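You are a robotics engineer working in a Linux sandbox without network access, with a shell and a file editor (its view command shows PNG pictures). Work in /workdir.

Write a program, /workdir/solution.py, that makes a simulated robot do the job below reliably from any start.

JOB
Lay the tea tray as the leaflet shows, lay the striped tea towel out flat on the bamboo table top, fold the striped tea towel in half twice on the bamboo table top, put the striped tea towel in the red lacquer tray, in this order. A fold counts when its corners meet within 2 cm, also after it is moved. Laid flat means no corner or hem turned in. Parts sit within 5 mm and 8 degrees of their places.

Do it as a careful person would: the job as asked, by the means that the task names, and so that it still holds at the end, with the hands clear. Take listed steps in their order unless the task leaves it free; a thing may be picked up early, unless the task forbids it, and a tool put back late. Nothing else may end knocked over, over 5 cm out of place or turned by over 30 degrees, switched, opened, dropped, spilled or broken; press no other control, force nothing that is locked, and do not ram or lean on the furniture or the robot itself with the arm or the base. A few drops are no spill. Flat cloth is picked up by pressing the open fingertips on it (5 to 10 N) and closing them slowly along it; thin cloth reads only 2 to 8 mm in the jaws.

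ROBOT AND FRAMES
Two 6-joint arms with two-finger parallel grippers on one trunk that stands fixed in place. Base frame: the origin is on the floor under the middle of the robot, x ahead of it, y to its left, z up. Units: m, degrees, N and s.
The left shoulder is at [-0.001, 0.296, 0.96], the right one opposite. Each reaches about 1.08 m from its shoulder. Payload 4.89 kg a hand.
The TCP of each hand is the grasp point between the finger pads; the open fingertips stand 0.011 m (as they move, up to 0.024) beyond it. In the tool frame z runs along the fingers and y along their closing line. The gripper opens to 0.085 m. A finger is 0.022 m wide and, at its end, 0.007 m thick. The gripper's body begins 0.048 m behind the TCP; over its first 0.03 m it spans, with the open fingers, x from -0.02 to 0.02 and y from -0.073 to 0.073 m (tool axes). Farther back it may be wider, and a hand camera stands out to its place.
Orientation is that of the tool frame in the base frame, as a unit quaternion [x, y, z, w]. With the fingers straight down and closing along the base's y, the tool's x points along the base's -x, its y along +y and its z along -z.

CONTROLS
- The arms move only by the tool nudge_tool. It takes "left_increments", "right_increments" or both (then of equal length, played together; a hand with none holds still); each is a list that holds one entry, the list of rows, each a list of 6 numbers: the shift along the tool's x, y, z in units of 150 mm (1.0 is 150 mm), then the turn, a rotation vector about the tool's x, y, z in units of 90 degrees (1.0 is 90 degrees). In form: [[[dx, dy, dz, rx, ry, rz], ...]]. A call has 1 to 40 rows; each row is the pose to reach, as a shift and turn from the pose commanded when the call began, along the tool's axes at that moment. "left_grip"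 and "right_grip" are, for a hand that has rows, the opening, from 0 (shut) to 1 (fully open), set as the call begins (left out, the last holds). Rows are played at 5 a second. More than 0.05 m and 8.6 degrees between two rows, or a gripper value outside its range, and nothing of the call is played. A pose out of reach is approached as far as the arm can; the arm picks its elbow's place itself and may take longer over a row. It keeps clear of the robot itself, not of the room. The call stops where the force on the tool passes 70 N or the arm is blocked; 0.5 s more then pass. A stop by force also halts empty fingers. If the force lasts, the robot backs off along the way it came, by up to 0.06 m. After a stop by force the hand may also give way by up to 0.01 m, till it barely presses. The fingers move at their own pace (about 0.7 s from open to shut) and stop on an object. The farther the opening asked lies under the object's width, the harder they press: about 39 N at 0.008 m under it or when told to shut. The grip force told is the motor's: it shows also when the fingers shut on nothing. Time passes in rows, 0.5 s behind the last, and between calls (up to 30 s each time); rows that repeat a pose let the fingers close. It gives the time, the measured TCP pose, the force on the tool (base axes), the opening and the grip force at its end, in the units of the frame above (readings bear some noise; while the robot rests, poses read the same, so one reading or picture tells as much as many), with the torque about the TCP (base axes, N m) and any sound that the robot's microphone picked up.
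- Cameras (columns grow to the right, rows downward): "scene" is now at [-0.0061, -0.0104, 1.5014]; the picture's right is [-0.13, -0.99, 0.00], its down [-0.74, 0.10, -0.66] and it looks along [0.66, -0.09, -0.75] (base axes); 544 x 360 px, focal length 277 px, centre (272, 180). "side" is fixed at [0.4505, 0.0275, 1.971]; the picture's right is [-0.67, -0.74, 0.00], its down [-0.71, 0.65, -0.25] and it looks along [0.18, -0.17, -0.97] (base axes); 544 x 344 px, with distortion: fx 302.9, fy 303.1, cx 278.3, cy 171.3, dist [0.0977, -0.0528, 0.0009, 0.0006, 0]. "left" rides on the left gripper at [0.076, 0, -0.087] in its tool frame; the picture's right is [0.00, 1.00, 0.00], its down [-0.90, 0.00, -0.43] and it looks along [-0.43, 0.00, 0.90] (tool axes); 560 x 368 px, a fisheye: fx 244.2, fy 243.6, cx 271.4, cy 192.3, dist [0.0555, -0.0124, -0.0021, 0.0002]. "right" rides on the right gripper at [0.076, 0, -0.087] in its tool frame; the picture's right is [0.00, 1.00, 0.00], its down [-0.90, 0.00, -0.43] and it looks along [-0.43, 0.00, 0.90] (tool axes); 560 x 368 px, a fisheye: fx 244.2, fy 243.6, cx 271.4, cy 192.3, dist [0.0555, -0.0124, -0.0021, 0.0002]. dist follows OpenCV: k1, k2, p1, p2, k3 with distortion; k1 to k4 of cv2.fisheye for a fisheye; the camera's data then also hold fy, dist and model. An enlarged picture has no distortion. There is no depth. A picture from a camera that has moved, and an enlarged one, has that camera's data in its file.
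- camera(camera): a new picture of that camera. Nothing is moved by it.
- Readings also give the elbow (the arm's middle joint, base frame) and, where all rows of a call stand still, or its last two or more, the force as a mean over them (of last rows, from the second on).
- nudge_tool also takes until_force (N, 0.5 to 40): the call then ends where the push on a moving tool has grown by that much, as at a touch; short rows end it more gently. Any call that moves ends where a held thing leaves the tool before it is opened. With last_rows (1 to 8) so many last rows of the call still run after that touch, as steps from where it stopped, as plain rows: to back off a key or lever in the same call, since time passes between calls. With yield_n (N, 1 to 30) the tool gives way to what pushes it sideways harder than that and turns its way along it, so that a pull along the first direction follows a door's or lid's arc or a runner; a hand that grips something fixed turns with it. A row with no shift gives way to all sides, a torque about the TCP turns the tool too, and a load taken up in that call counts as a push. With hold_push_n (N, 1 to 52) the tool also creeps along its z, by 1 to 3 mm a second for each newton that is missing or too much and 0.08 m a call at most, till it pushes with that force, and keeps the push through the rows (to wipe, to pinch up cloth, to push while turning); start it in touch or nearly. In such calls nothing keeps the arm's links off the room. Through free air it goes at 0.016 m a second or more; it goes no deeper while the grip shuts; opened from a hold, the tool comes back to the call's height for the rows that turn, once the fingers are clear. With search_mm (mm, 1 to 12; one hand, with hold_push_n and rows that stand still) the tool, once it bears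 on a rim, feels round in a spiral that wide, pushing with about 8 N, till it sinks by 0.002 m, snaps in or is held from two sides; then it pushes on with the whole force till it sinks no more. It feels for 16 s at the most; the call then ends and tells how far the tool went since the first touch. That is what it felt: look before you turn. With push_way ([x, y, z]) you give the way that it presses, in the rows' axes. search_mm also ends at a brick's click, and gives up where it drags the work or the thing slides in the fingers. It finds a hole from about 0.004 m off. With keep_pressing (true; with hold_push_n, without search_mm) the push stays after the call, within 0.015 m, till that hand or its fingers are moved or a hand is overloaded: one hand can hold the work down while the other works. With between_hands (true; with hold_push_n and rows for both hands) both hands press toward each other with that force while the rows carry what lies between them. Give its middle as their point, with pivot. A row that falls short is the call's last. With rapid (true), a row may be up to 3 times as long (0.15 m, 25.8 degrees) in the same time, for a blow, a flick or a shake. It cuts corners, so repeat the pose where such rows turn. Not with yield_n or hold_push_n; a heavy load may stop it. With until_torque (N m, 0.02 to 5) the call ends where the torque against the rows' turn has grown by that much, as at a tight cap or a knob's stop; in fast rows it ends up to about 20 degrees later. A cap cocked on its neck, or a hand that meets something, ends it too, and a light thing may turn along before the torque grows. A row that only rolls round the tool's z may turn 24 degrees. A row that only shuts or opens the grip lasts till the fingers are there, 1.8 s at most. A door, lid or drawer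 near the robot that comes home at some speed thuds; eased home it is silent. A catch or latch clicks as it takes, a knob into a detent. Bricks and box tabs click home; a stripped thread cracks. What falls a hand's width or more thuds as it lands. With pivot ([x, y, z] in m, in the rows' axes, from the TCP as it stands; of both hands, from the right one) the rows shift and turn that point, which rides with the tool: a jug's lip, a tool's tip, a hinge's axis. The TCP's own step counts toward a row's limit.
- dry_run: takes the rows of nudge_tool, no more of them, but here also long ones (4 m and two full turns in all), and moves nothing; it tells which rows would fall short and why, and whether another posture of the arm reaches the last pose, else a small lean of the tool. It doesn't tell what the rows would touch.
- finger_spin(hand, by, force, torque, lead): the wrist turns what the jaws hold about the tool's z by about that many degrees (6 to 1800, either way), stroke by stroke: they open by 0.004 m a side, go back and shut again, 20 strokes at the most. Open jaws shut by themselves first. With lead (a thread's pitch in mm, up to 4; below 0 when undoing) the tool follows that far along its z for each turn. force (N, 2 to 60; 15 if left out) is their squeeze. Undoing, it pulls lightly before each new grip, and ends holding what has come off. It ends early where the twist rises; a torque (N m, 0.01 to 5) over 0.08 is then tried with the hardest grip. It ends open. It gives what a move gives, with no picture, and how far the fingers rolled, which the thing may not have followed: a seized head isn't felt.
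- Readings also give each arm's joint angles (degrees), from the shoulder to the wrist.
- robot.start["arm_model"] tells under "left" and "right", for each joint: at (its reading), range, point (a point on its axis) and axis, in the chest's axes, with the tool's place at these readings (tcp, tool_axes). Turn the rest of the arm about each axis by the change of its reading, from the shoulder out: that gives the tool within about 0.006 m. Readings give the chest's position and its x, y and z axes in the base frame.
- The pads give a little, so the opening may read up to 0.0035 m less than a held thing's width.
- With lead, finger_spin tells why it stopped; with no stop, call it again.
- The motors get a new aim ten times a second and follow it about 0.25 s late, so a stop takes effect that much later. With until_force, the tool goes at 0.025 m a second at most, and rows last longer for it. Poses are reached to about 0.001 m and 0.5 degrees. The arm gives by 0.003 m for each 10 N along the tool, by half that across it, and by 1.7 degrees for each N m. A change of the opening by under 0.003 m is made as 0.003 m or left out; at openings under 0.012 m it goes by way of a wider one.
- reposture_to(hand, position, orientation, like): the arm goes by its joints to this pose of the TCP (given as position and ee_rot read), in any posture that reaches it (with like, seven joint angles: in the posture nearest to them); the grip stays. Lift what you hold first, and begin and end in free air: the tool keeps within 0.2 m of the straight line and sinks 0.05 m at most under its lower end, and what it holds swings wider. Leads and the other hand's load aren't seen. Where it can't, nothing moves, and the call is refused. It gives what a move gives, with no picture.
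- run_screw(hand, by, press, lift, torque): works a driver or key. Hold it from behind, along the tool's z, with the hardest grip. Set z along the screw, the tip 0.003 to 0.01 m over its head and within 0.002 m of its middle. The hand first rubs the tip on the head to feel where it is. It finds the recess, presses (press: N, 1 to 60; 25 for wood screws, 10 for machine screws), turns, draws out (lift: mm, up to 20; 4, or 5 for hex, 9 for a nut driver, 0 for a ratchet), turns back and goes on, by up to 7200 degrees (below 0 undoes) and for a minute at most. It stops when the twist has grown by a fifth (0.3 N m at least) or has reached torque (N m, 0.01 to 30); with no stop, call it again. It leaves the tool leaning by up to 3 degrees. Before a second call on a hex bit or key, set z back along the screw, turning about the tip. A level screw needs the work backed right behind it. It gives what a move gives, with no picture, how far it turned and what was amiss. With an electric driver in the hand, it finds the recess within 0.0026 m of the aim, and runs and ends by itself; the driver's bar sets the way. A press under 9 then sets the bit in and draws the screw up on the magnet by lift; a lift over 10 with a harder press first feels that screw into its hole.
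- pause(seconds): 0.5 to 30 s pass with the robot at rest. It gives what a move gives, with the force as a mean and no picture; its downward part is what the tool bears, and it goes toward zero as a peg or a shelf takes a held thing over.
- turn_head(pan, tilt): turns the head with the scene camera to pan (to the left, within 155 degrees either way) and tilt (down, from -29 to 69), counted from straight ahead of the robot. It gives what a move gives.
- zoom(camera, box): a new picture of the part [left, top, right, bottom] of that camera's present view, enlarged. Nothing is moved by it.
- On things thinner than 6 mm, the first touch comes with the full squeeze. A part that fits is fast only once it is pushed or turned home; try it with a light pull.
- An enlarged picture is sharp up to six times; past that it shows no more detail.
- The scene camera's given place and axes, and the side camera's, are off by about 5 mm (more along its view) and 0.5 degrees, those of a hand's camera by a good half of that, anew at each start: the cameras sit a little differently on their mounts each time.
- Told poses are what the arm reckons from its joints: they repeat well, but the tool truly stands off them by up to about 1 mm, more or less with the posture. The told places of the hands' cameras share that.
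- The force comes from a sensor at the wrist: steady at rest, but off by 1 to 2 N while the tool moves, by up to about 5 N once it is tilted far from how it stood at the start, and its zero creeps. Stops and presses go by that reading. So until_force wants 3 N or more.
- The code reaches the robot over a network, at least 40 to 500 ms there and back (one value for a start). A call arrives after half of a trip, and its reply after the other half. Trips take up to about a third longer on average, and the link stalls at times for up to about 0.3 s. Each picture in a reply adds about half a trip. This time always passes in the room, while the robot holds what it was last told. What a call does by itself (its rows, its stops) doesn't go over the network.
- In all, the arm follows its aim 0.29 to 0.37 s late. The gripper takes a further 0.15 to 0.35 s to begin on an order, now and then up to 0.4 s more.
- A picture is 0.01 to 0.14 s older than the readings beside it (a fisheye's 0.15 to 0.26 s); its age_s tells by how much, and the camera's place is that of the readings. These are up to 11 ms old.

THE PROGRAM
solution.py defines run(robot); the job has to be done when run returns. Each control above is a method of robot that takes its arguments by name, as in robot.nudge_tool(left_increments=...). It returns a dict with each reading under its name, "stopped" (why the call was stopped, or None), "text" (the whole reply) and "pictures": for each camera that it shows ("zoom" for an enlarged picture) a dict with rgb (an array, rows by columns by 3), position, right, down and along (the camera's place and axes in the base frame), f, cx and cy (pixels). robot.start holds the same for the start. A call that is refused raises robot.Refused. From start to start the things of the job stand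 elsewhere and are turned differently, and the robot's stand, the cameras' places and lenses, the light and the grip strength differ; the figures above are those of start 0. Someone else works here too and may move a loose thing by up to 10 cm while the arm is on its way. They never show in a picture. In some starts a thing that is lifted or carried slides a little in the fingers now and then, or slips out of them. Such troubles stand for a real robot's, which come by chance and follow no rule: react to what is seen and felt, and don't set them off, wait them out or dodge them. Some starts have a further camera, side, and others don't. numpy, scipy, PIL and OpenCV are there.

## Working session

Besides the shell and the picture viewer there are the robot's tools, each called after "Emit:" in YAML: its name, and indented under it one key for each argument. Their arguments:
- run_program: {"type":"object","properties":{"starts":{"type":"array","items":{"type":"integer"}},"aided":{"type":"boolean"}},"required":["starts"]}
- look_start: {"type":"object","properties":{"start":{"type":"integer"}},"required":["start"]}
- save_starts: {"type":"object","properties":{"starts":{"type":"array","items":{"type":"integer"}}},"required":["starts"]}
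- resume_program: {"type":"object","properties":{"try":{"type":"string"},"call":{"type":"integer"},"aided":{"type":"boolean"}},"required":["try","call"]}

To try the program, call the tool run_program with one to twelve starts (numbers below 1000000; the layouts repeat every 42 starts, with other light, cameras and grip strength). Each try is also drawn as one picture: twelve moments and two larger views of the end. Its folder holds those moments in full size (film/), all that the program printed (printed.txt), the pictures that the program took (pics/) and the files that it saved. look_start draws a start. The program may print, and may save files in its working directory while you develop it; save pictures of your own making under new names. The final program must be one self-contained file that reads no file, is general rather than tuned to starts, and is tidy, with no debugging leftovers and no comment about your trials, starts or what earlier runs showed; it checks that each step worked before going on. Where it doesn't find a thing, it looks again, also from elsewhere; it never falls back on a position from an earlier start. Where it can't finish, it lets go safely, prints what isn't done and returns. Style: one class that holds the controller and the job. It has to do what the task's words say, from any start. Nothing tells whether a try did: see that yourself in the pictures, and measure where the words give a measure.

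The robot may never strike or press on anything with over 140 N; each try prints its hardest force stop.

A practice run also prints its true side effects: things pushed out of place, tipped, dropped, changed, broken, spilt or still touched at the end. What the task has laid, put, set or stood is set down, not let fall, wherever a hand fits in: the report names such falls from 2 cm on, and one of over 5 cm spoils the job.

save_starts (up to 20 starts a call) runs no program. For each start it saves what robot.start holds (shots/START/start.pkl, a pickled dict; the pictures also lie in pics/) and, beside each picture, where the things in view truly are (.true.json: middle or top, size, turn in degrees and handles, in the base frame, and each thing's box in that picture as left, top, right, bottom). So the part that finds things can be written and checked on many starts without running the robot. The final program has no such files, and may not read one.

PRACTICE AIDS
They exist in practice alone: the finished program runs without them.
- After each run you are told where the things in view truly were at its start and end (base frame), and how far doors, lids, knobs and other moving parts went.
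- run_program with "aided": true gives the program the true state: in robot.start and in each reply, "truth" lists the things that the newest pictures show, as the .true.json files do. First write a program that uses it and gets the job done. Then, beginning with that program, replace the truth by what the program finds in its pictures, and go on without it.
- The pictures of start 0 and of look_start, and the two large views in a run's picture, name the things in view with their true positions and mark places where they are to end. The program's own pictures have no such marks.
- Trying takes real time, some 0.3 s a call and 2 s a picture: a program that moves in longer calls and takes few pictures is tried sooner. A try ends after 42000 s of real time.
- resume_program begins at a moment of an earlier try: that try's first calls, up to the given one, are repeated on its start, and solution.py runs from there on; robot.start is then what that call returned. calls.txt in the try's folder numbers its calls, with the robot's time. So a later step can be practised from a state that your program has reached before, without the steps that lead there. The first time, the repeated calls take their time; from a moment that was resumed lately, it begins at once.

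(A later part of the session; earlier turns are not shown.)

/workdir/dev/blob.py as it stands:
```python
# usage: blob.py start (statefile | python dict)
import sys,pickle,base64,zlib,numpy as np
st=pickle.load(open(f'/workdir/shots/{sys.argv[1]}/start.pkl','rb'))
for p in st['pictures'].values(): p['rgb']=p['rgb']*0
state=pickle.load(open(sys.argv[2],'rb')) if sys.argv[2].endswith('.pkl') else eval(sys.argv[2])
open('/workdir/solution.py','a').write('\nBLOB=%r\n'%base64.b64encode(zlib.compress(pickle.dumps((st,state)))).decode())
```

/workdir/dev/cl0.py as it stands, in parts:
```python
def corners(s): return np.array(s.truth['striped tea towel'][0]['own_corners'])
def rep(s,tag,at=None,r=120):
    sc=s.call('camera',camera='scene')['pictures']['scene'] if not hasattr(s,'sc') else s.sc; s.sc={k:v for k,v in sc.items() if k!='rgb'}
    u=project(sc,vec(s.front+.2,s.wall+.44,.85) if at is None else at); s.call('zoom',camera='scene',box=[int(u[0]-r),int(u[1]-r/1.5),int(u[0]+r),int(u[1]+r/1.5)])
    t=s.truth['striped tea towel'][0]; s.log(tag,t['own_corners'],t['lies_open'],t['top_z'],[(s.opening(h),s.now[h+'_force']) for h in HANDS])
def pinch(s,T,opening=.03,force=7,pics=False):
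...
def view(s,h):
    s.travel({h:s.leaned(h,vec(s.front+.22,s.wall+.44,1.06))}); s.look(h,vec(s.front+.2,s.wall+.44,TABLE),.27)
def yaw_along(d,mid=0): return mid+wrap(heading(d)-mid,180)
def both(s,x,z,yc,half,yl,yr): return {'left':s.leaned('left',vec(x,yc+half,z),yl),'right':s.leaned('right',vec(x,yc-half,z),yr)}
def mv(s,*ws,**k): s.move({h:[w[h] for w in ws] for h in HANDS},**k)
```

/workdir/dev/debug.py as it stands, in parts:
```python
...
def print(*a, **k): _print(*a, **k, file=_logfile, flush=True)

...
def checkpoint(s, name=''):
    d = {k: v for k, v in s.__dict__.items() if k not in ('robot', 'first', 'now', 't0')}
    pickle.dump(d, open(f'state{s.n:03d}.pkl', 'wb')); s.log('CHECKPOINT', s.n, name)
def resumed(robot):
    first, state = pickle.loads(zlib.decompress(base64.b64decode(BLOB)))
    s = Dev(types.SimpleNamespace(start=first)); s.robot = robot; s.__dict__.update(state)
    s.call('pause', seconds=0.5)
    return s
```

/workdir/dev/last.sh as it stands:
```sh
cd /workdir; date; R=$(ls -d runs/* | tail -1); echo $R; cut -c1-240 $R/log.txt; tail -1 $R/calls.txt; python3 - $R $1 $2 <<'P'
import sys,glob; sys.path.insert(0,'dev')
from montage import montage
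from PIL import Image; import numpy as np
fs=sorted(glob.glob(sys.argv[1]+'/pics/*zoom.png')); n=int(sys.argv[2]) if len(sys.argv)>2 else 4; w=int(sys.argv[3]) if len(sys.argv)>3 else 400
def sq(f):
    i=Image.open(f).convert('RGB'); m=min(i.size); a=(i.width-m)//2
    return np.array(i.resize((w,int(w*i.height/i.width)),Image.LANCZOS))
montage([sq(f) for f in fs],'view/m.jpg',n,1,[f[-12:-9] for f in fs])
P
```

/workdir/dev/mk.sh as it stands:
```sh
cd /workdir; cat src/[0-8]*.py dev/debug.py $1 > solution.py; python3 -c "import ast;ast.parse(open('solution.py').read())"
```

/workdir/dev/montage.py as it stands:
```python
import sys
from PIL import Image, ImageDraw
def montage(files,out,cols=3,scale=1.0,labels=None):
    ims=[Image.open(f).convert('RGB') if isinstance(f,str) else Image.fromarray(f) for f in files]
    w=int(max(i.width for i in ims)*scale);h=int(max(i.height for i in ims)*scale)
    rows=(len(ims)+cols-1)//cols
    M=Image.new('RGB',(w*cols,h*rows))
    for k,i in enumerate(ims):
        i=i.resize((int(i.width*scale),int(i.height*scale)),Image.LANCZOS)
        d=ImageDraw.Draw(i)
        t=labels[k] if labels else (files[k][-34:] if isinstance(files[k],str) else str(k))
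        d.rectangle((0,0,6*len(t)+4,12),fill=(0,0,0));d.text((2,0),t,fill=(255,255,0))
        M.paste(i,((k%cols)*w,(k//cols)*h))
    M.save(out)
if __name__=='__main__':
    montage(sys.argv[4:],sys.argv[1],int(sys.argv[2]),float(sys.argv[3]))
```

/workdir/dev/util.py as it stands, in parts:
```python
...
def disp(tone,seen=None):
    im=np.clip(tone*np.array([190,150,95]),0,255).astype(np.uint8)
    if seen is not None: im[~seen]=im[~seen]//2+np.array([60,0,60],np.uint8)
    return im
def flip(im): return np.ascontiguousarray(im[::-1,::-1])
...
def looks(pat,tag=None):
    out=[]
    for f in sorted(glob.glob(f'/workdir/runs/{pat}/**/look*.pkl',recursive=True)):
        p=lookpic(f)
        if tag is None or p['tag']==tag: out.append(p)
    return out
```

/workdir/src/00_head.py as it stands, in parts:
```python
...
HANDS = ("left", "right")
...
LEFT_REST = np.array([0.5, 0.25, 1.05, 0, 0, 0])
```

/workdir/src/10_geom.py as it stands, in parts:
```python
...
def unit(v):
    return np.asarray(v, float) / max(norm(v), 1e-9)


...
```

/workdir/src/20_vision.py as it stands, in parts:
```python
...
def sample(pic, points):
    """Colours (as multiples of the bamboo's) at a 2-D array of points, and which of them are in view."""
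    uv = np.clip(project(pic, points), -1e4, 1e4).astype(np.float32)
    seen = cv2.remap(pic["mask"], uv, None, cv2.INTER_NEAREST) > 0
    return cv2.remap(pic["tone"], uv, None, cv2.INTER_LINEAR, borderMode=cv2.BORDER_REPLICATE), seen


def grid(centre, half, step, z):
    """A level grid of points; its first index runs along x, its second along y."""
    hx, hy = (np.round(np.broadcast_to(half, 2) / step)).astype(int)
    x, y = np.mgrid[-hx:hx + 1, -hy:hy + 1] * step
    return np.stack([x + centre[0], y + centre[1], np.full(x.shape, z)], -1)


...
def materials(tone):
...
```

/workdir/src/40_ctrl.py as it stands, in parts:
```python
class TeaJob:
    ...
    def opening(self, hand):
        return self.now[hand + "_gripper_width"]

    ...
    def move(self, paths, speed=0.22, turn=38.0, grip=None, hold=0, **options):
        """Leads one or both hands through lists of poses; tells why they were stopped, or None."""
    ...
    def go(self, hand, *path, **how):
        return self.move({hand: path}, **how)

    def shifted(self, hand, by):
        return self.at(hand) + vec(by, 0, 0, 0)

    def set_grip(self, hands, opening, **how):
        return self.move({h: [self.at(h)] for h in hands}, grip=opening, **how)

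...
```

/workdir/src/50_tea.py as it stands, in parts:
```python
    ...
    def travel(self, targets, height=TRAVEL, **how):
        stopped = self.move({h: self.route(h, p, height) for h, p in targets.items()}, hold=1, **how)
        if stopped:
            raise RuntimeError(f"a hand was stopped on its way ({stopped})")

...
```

View /workdir/view/m.jpg

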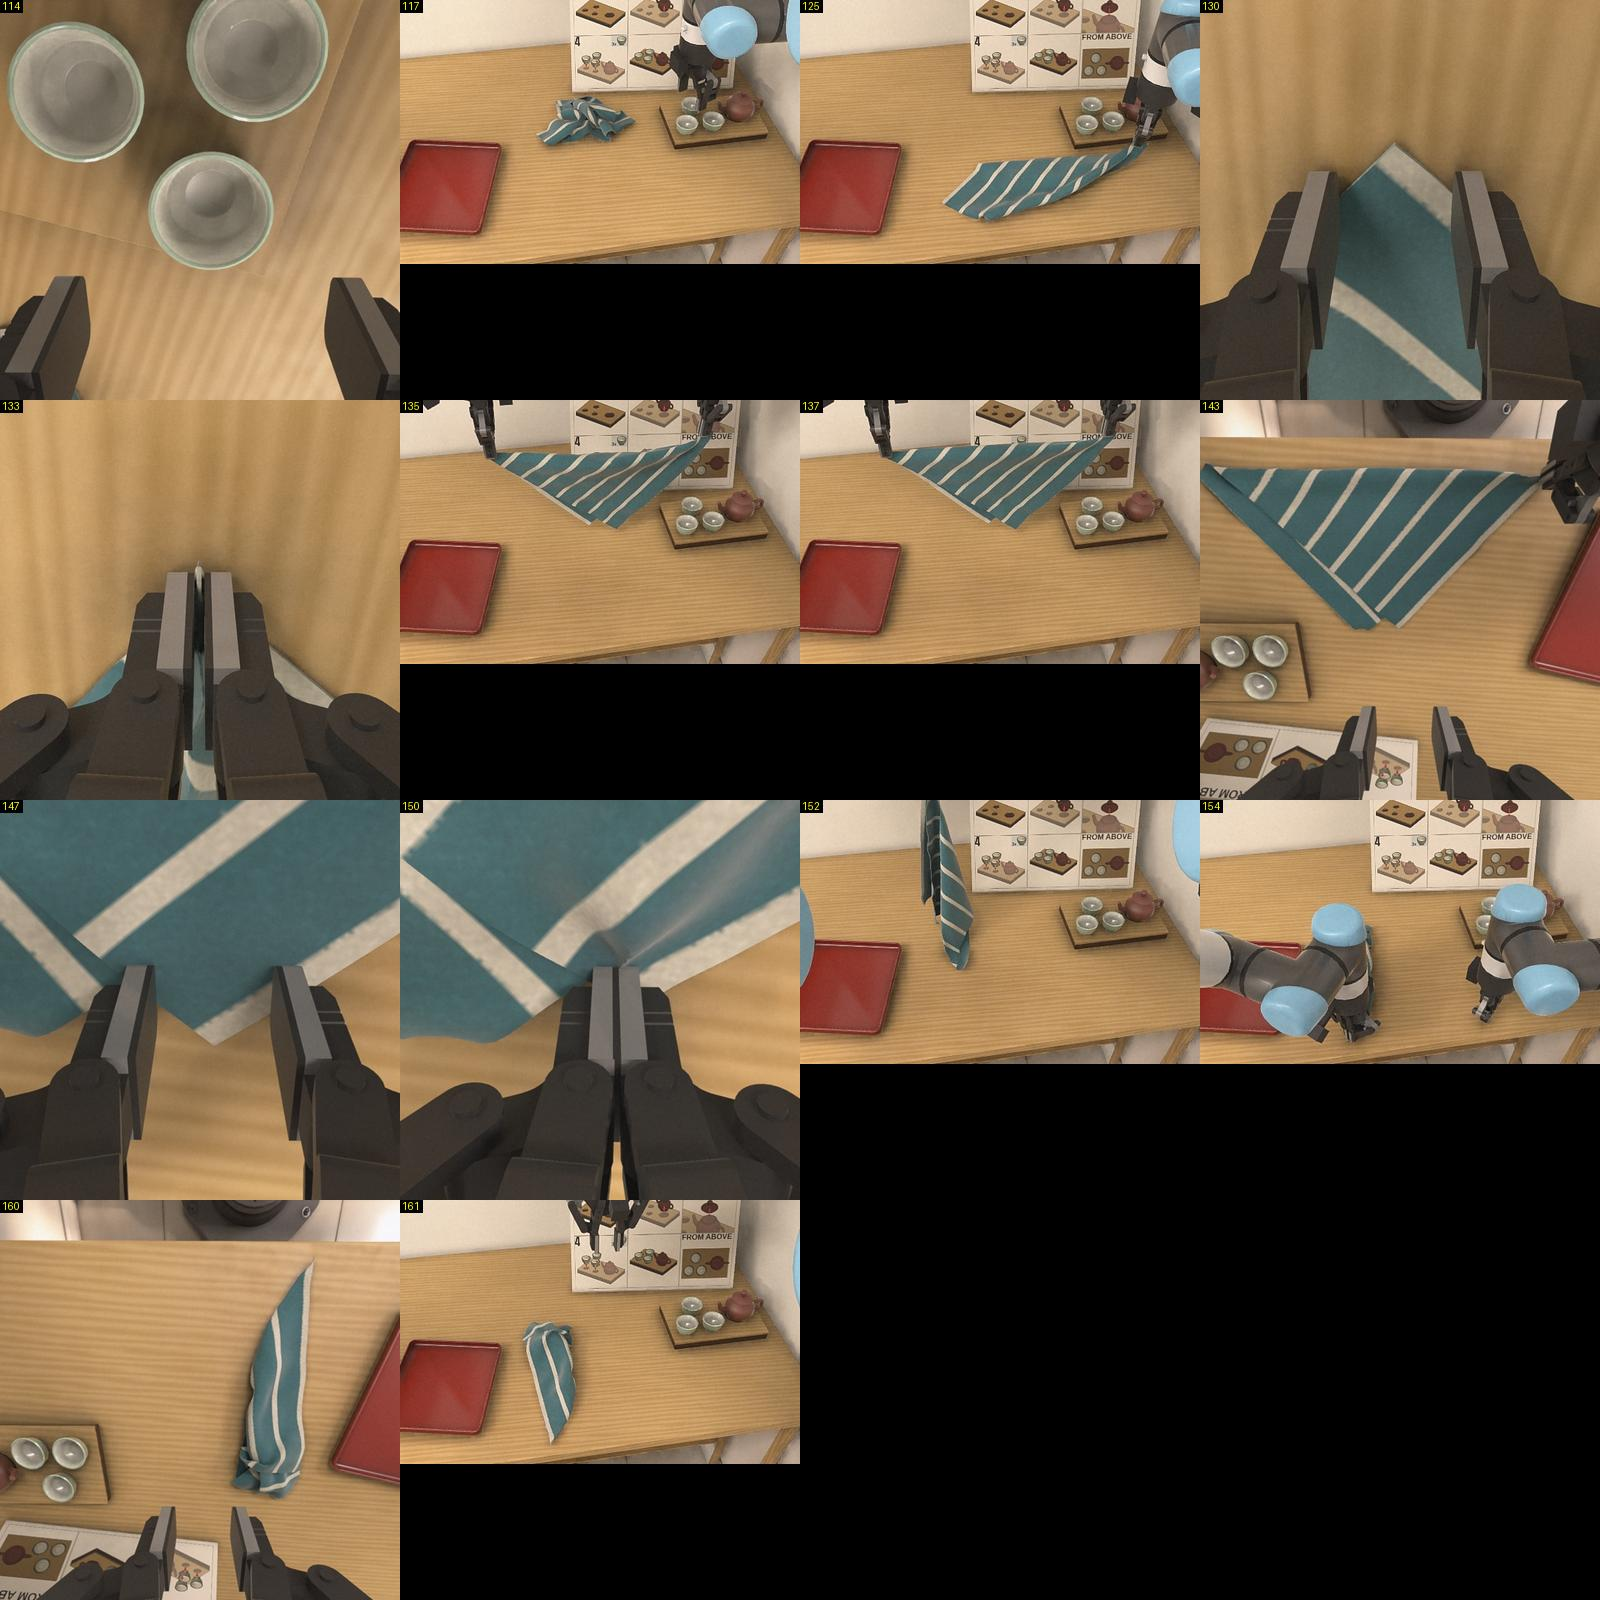

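```bash
cd /workdir; cat dev/cl0.py > dev/e6.py; cat >> dev/e6.py <<'E'
def run(robot):
    s=resumed(robot); F,W=s.front,s.wall; yc=W+.44
    for op,ins in ((.042,.026),(.055,.033),(.07,.04)):
        rep(s,'before'); C=corners(s); k=3; d=unit(unit((C[0]-C[3])[:2])+unit((C[2]-C[3])[:2]))
        pinch(s,{'right':(C[k][:2]+ins*d,yaw_along(d,0))},op,pics=True)
        if s.opening('right')>.001: break
        s.set_grip(['right'],.03); s.go('right',s.shifted('right',.05*Z))
    mv(s,both(s,F+.15,1.0,yc,.10,-90,45),both(s,F+.32,1.12,yc,.125,-90,90),hold=3); rep(s,'edge')
    mv(s,both(s,F+.33,1.06,yc,.125,-70,70),both(s,F+.04,.772,yc,.125,-45,45),speed=.15); rep(s,'laid')
    s.set_grip(HANDS,.04); s.move({h:[s.shifted(h,.1*Z)] for h in HANDS}); s.travel({'left':LEFT_REST}); view(s,'right'); rep(s,'free'); checkpoint(s)
E
sh dev/mk.sh dev/e6.py; python3 dev/blob.py 2 runs/009_start2/state116.pkl
```

```text
(no output)
```

Emit:
resume_program:
  try: "009_start2"
  call: 116
  aided: true

```text
start 2: the program ran to its end; ended at 239 s after 18 calls; force stops 0; side effects: none; picture: runs/010_start2/film.png
truly, at the start (base frame, m): clay teapot middle [0.604, -0.494, 0.767], turned -87.0 degrees; teapot lid middle [0.499, -0.543, 0.754], turned -34.0 degrees; small tea cup middle [0.503, -0.316, 0.756], turned -95.0 degrees; small tea cup middle [0.572, -0.367, 0.756], turned -180.0 degrees; small tea cup middle [0.616, -0.247, 0.756], turned -159.0 degrees; striped tea towel middle [0.78, -0.132, 0.759], its own corners [[0.768, -0.012, 0.741], [0.74, -0.129, 0.742], [0.78, -0.25, 0.741], [0.836, -0.078, 0.76]], 22% lying open; bamboo table top top [0.784, -0.12, 0.74], turned -90.0 degrees; towel tray top [0.639, 0.199, 0.744], turned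 -103.0 degrees; red lacquer tray middle [0.639, 0.199, 0.749], turned -103.0 degrees; tea tray middle [0.734, -0.435, 0.751], turned -90.0 degrees
truly, at the end (base frame, m): clay teapot middle [0.733, -0.496, 0.785], turned -90.0 degrees; teapot lid middle [0.734, -0.496, 0.82], turned -34.0 degrees; small tea cup middle [0.7, -0.356, 0.774], turned -95.0 degrees; small tea cup middle [0.76, -0.387, 0.774], turned -179.0 degrees; small tea cup middle [0.701, -0.42, 0.774], turned -160.0 degrees; striped tea towel middle [0.621, -0.154, 0.744], its own corners [[0.455, -0.018, 0.741], [0.735, -0.03, 0.741], [0.779, -0.294, 0.755], [0.453, -0.285, 0.75]], 81% lying open; bamboo table top top [0.784, -0.12, 0.74], turned -90.0 degrees; towel tray top [0.639, 0.199, 0.744], turned -103.0 degrees; red lacquer tray middle [0.639, 0.199, 0.749], turned -103.0 degrees; tea tray middle [0.734, -0.435, 0.751], turned -90.0 degrees; leaflet middle [0.974, -0.339, 0.873], turned -97.0 degrees
```

```bash
sh /workdir/dev/last.sh
```

```text
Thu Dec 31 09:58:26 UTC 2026
runs/010_start2
[118|210s|10] before [[0.478, 0.048, 0.765], [0.668, -0.22, 0.741], [0.476, -0.416, 0.754], [0.674, -0.158, 0.741]] 0.55 0.765 [(0.0024, [0.1, 0.4, 0.7]), (0.0304, [-0.5, 0.0, -0.7])]
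[121|215s|62] pressed [[0.7644, [-1.5, -0.8, 6.4]]]
[123|222s|141] shut [[0.7666, [0.6, -2.0, 6.4], 0.002]]
[126|226s|185] edge [[0.76, -0.009, 1.103], [0.738, -0.025, 0.787], [0.809, -0.28, 0.775], [0.761, -0.251, 1.103]] 0.16 1.104 [(0.0024, [-0.1, 0.2, 0.4]), (0.002, [-0.4, -0.3, -1.6])]
[128|230s|226] laid [[0.466, -0.016, 0.756], [0.735, -0.03, 0.741], [0.779, -0.294, 0.755], [0.499, -0.265, 0.757]] 0.77 0.764 [(0.0027, [0.7, 0.1, 1.1]), (0.0016, [-0.6, -0.4, -0.3])]
[134|239s|260] free [[0.455, -0.018, 0.741], [0.735, -0.03, 0.741], [0.779, -0.294, 0.755], [0.453, -0.285, 0.75]] 0.81 0.764 [(0.0408, [0.1, 0.0, 0.1]), (0.0396, [0.0, -0.2, -0.7])]
[134|239s|260] CHECKPOINT 134 
134 238.9 s zoom
```

View /workdir/view/m.jpg

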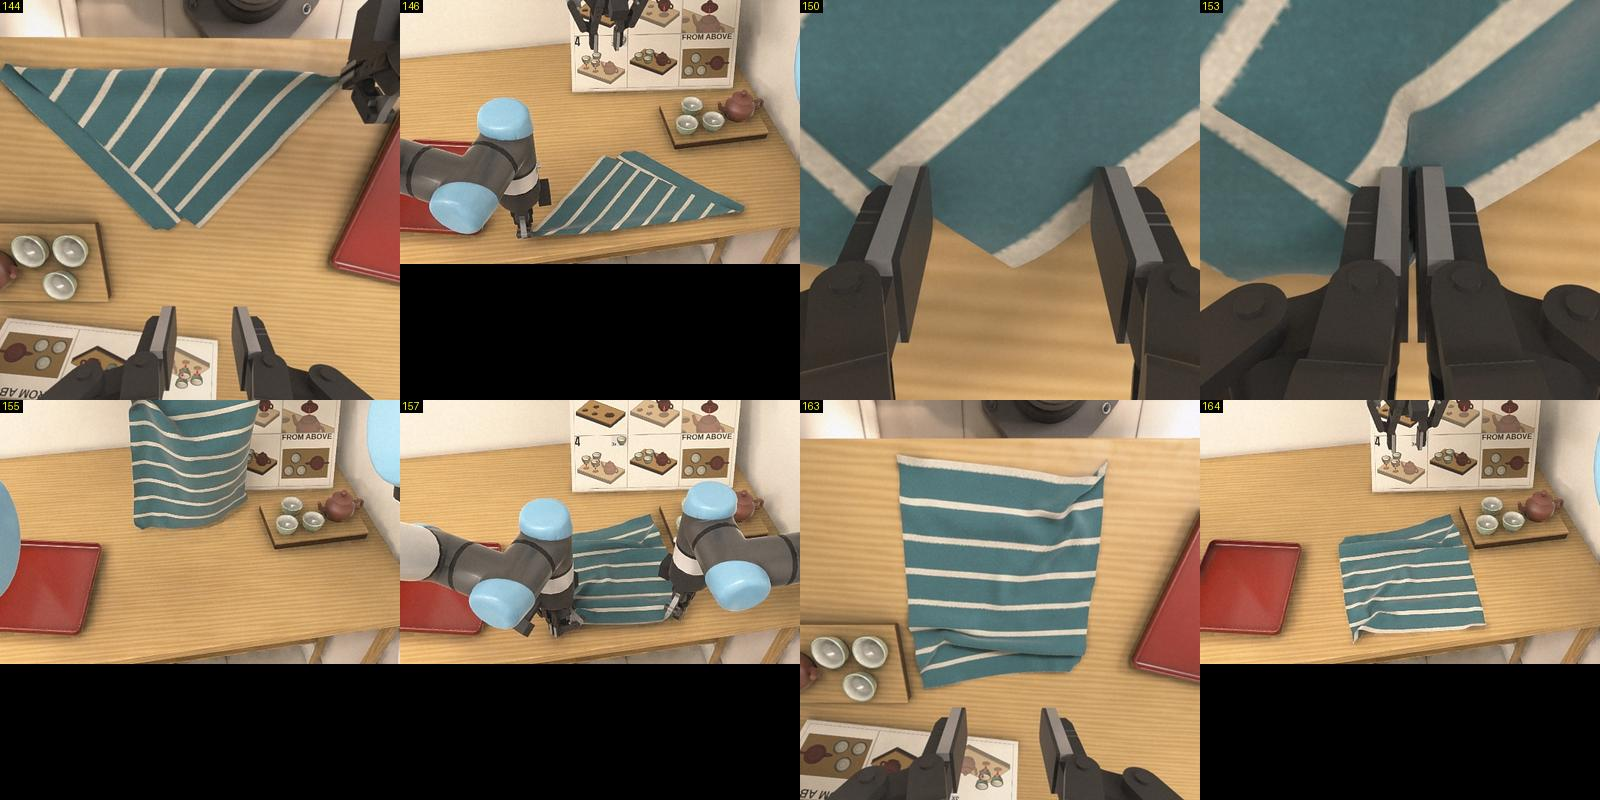

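```bash
cd /workdir
cat > dev/t7.py <<'E'
exec(open('dev/util.py').read())
ims=[]
for r in ('007_start2','007_start5','007_start27'):
    A=looks(r,'set_part_down'); B=looks(r,'sits')
    for p in [A[-5],A[-4],B[-5],B[-4],A[-1]]: ims.append(disp(p['tone']))
p=looks('010_start2')[-1]; G=grid((.62,-.15),.21,.00075,.741); t,s=sample(p,G); ims.append(flip(disp(t)))
m=materials(t); ims.append(flip(np.dstack([m['pale'],m['teal'],m['wood']]).astype(np.uint8)*255))
c=~m['wood']; print([c[i].sum()*.75 for i in range(80,330,30)]); e=np.diff(m['teal'][:,220].astype(int)); print(np.nonzero(e>0)[0]*.75,np.nonzero(e<0)[0]*.75)
montage(ims,'view/m.jpg',5,.56)
E
python3 dev/t7.py; grep -E "teapot|lid" runs/007_start5/log.txt | grep -E "measure|sits" | cut -c1-150;  grep -E "teapot|lid" runs/007_start27/log.txt | grep -E "measure|sits" | cut -c1-150
```

```text
[np.float64(224.25), np.float64(278.25), np.float64(283.5), np.float64(285.75), np.float64(288.75), np.float64(291.0), np.float64(293.25), np.float64(292.5), np.float64(294.75)]
[ 57.75 100.5  143.25 187.5  231.75 275.25 318.75] [ 91.5  134.25 177.75 222.   265.5  308.25 354.  ]
    measure_part ['pic', 'teapot', [0.6794, -0.547, 0.74], 0.02] -> [0.6793, -0.5483, 0.74]
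    measure_part ['pic', 'teapot', [0.6793, -0.5483, 0.74], 0.008] -> [0.6786, -0.5472, 0.74]
    measure_part ['pic', 'teapot', [0.675, -0.4623, 0.7573]] -> [0.6753, -0.4648, 0.7582]
    measure_part ['pic', 'teapot', [0.6734, -0.461, 0.74], 0.02] -> [0.6744, -0.4613, 0.74]
    measure_part ['pic', 'teapot', [0.6744, -0.4613, 0.74], 0.008] -> [0.6729, -0.4609, 0.74]
    measure_part ['pic', 'teapot', [0.8322, -0.5948, 0.7767]] -> [0.8303, -0.5934, 0.773]
    measure_part ['pic', 'teapot', [0.8339, -0.5946, 0.759], 0.008] -> [0.8348, -0.5971, 0.759]
[44|86s|180] sits ['teapot', [0.8339, -0.5946, 0.759]] -> True
    measure_part ['pic', 'lid', [0.5714, -0.619, 0.74], 0.02] -> [0.5719, -0.6151, 0.74]
    measure_part ['pic', 'lid', [0.5719, -0.6151, 0.74], 0.008] -> [0.5716, -0.6136, 0.74]
    measure_part ['pic', 'lid', [0.8352, -0.5972, 0.8246]] -> [0.83, -0.6008, 0.8339]
    measure_part ['pic', 'lid', [0.8348, -0.5971, 0.808], 0.008] -> None
[60|116s|233] sits ['lid', [0.8348, -0.5971, 0.808]] -> True
    measure_part ['pic', 'teapot', [0.5851, -0.583, 0.74], 0.02] -> [0.5862, -0.5873, 0.74]
    measure_part ['pic', 'teapot', [0.5862, -0.5873, 0.74], 0.008] -> [0.5864, -0.5859, 0.74]
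    measure_part ['pic', 'teapot', [0.7335, -0.5914, 0.7769]] -> [0.7328, -0.5905, 0.7733]
    measure_part ['pic', 'teapot', [0.7334, -0.592, 0.759], 0.008] -> [0.7336, -0.5935, 0.759]
[27|47s|93] sits ['teapot', [0.7334, -0.592, 0.759]] -> True
    measure_part ['pic', 'lid', [0.4671, -0.657, 0.74], 0.02] -> [0.4653, -0.6615, 0.74]
    measure_part ['pic', 'lid', [0.4653, -0.6615, 0.74], 0.008] -> [0.4639, -0.6596, 0.74]
    measure_part ['pic', 'lid', [0.7339, -0.5931, 0.8252]] -> None
    measure_part ['pic', 'lid', [0.7336, -0.5935, 0.808], 0.008] -> None
[43|81s|161] sits ['lid', [0.7336, -0.5935, 0.808]] -> True
```

View /workdir/view/m.jpg

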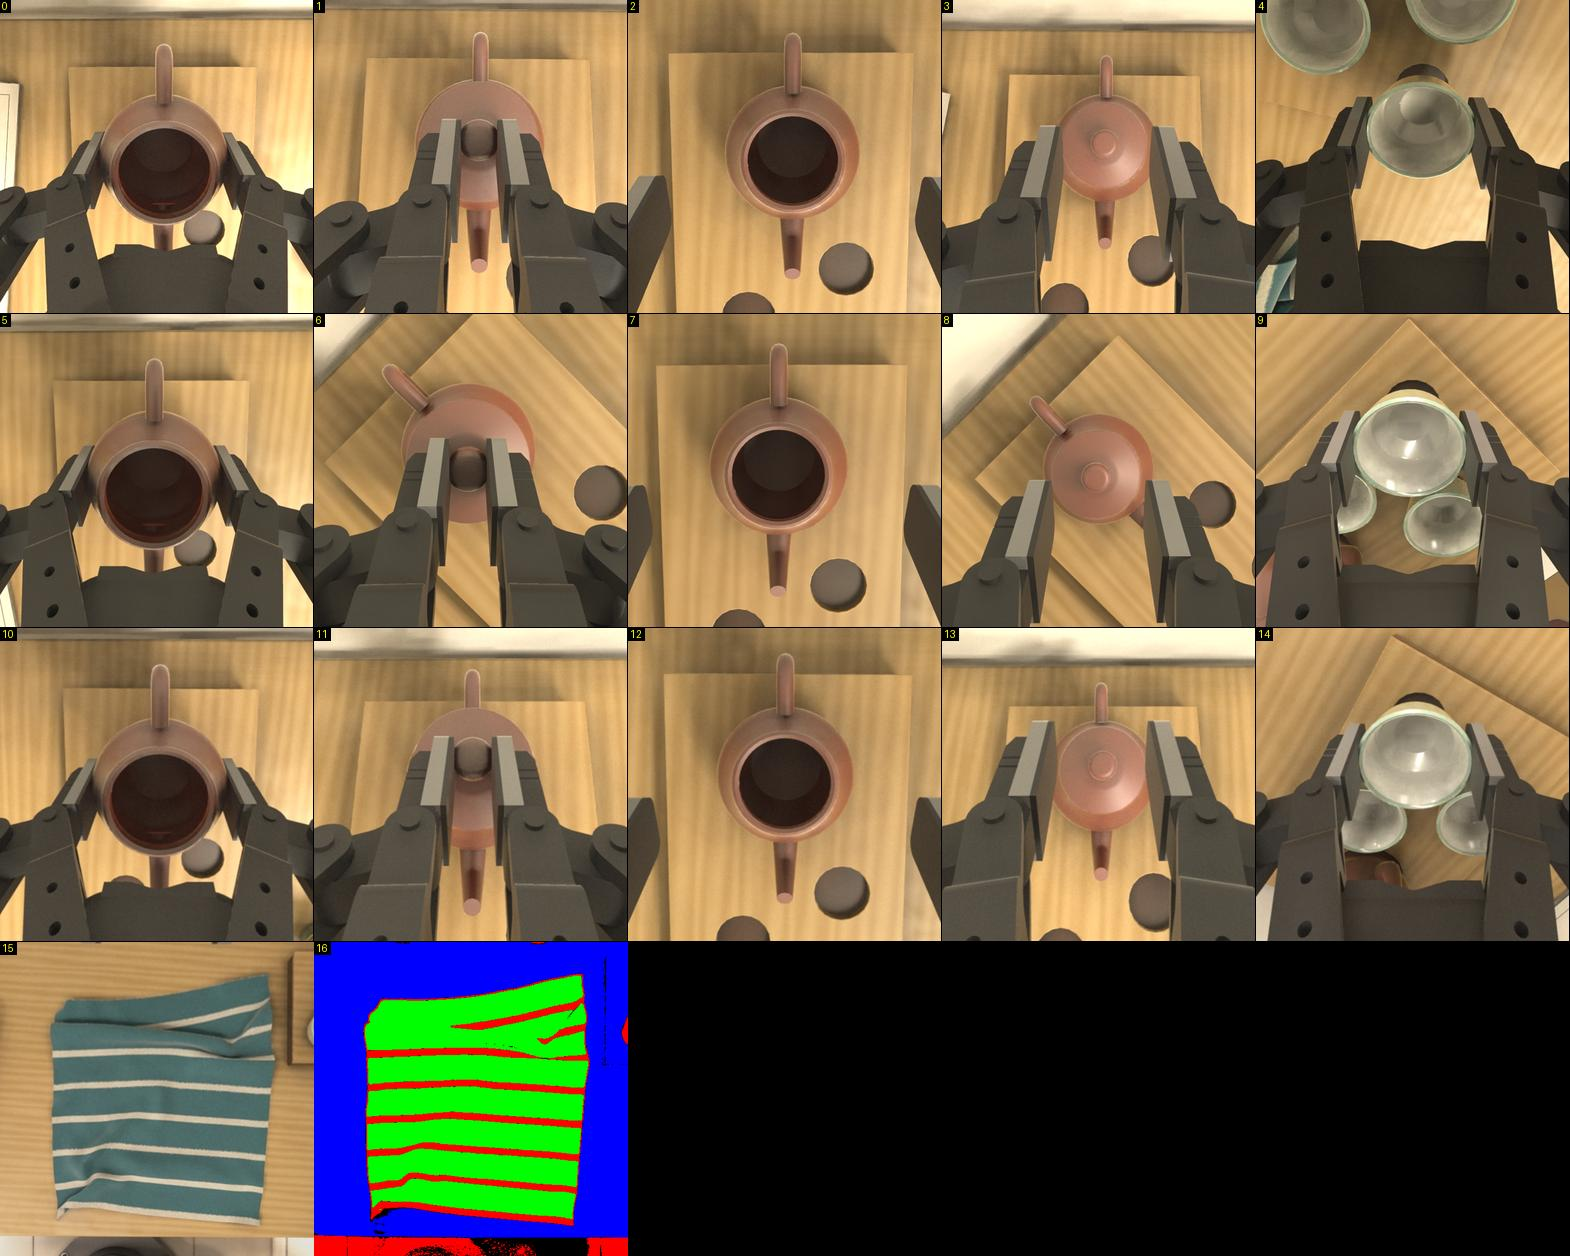

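```bash
cd /workdir && ls -la . src dev runs && wc -l src/*
```

```text
.:
total 96
drwxr-xr-x  9 agent agent  4096 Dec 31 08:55 .
drwxr-xr-x 22 root  root   4096 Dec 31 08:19 ..
drwxr-xr-x  2 agent agent  4096 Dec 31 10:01 dev
drwxr-xr-x  2 agent agent  4096 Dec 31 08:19 pics
drwxr-xr-x 14 agent agent  4096 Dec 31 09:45 runs
drwxr-xr-x 34 agent agent  4096 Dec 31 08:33 shots
-rw-r--r--  1 agent agent 55146 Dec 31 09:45 solution.py
drwxr-xr-x  2 agent agent  4096 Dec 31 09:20 src
drwxr-xr-x  3 agent agent  4096 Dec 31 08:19 start0
drwxr-xr-x  2 agent agent  4096 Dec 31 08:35 view

dev:
total 100
drwxr-xr-x 2 agent agent 4096 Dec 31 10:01 .
drwxr-xr-x 9 agent agent 4096 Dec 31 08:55 ..
-rw-r--r-- 1 agent agent 1424 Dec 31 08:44 arm.py
-rw-r--r-- 1 agent agent 3559 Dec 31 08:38 base.py
-rw-r--r-- 1 agent agent  432 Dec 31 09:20 blob.py
-rw-r--r-- 1 agent agent 1576 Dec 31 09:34 cl0.py
-rw-r--r-- 1 agent agent 2828 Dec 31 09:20 debug.py
-rw-r--r-- 1 agent agent 1115 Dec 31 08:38 e1.py
-rw-r--r-- 1 agent agent  810 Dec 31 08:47 e2.py
-rw-r--r-- 1 agent agent 1317 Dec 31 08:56 e3.py
-rw-r--r-- 1 agent agent  384 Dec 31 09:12 e4.py
-rw-r--r-- 1 agent agent 3013 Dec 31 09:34 e5.py
-rw-r--r-- 1 agent agent 2334 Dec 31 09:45 e6.py
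-rw-r--r-- 1 agent agent  610 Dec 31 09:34 last.sh
-rw-r--r-- 1 agent agent  124 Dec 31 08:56 mk.sh
-rw-r--r-- 1 agent agent  823 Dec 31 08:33 montage.py
-rw-r--r-- 1 agent agent  179 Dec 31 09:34 st2.txt
-rw-r--r-- 1 agent agent  827 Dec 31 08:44 t1.py
-rw-r--r-- 1 agent agent  391 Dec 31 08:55 t2.py
-rw-r--r-- 1 agent agent  371 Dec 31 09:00 t3.py
-rw-r--r-- 1 agent agent 1444 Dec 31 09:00 t4.py
-rw-r--r-- 1 agent agent  562 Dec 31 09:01 t5.py
-rw-r--r-- 1 agent agent 1321 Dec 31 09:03 t6.py
-rw-r--r-- 1 agent agent  611 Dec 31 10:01 t7.py
-rw-r--r-- 1 agent agent 1840 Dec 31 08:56 util.py

runs:
total 56
drwxr-xr-x 14 agent agent 4096 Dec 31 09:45 .
drwxr-xr-x  9 agent agent 4096 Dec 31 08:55 ..
drwxr-xr-x  4 agent agent 4096 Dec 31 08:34 003_start2
drwxr-xr-x  4 agent agent 4096 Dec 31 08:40 004_start2
drwxr-xr-x  4 agent agent 4096 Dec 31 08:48 005_start2
drwxr-xr-x  4 agent agent 4096 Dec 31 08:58 006_start10
drwxr-xr-x  4 agent agent 4096 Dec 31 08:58 006_start27
drwxr-xr-x  4 agent agent 4096 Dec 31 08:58 006_start5
drwxr-xr-x  4 agent agent 4096 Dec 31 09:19 007_start2
drwxr-xr-x  4 agent agent 4096 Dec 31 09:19 007_start27
drwxr-xr-x  4 agent agent 4096 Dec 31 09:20 007_start5
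drwxr-xr-x  4 agent agent 4096 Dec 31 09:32 008_start2
drwxr-xr-x  4 agent agent 4096 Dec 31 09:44 009_start2
drwxr-xr-x  4 agent agent 4096 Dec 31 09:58 010_start2

src:
total 56
drwxr-xr-x 2 agent agent  4096 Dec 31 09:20 .
drwxr-xr-x 9 agent agent  4096 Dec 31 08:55 ..
-rw-r--r-- 1 agent agent  1645 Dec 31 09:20 00_head.py
-rw-r--r-- 1 agent agent  3856 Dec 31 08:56 10_geom.py
-rw-r--r-- 1 agent agent  6484 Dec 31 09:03 20_vision.py
-rw-r--r-- 1 agent agent  7728 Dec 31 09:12 25_teavision.py
-rw-r--r-- 1 agent agent  6106 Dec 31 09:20 40_ctrl.py
-rw-r--r-- 1 agent agent 14284 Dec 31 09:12 50_tea.py
   35 src/00_head.py
  104 src/10_geom.py
  138 src/20_vision.py
  157 src/25_teavision.py
  130 src/40_ctrl.py
  257 src/50_tea.py
  821 total
```

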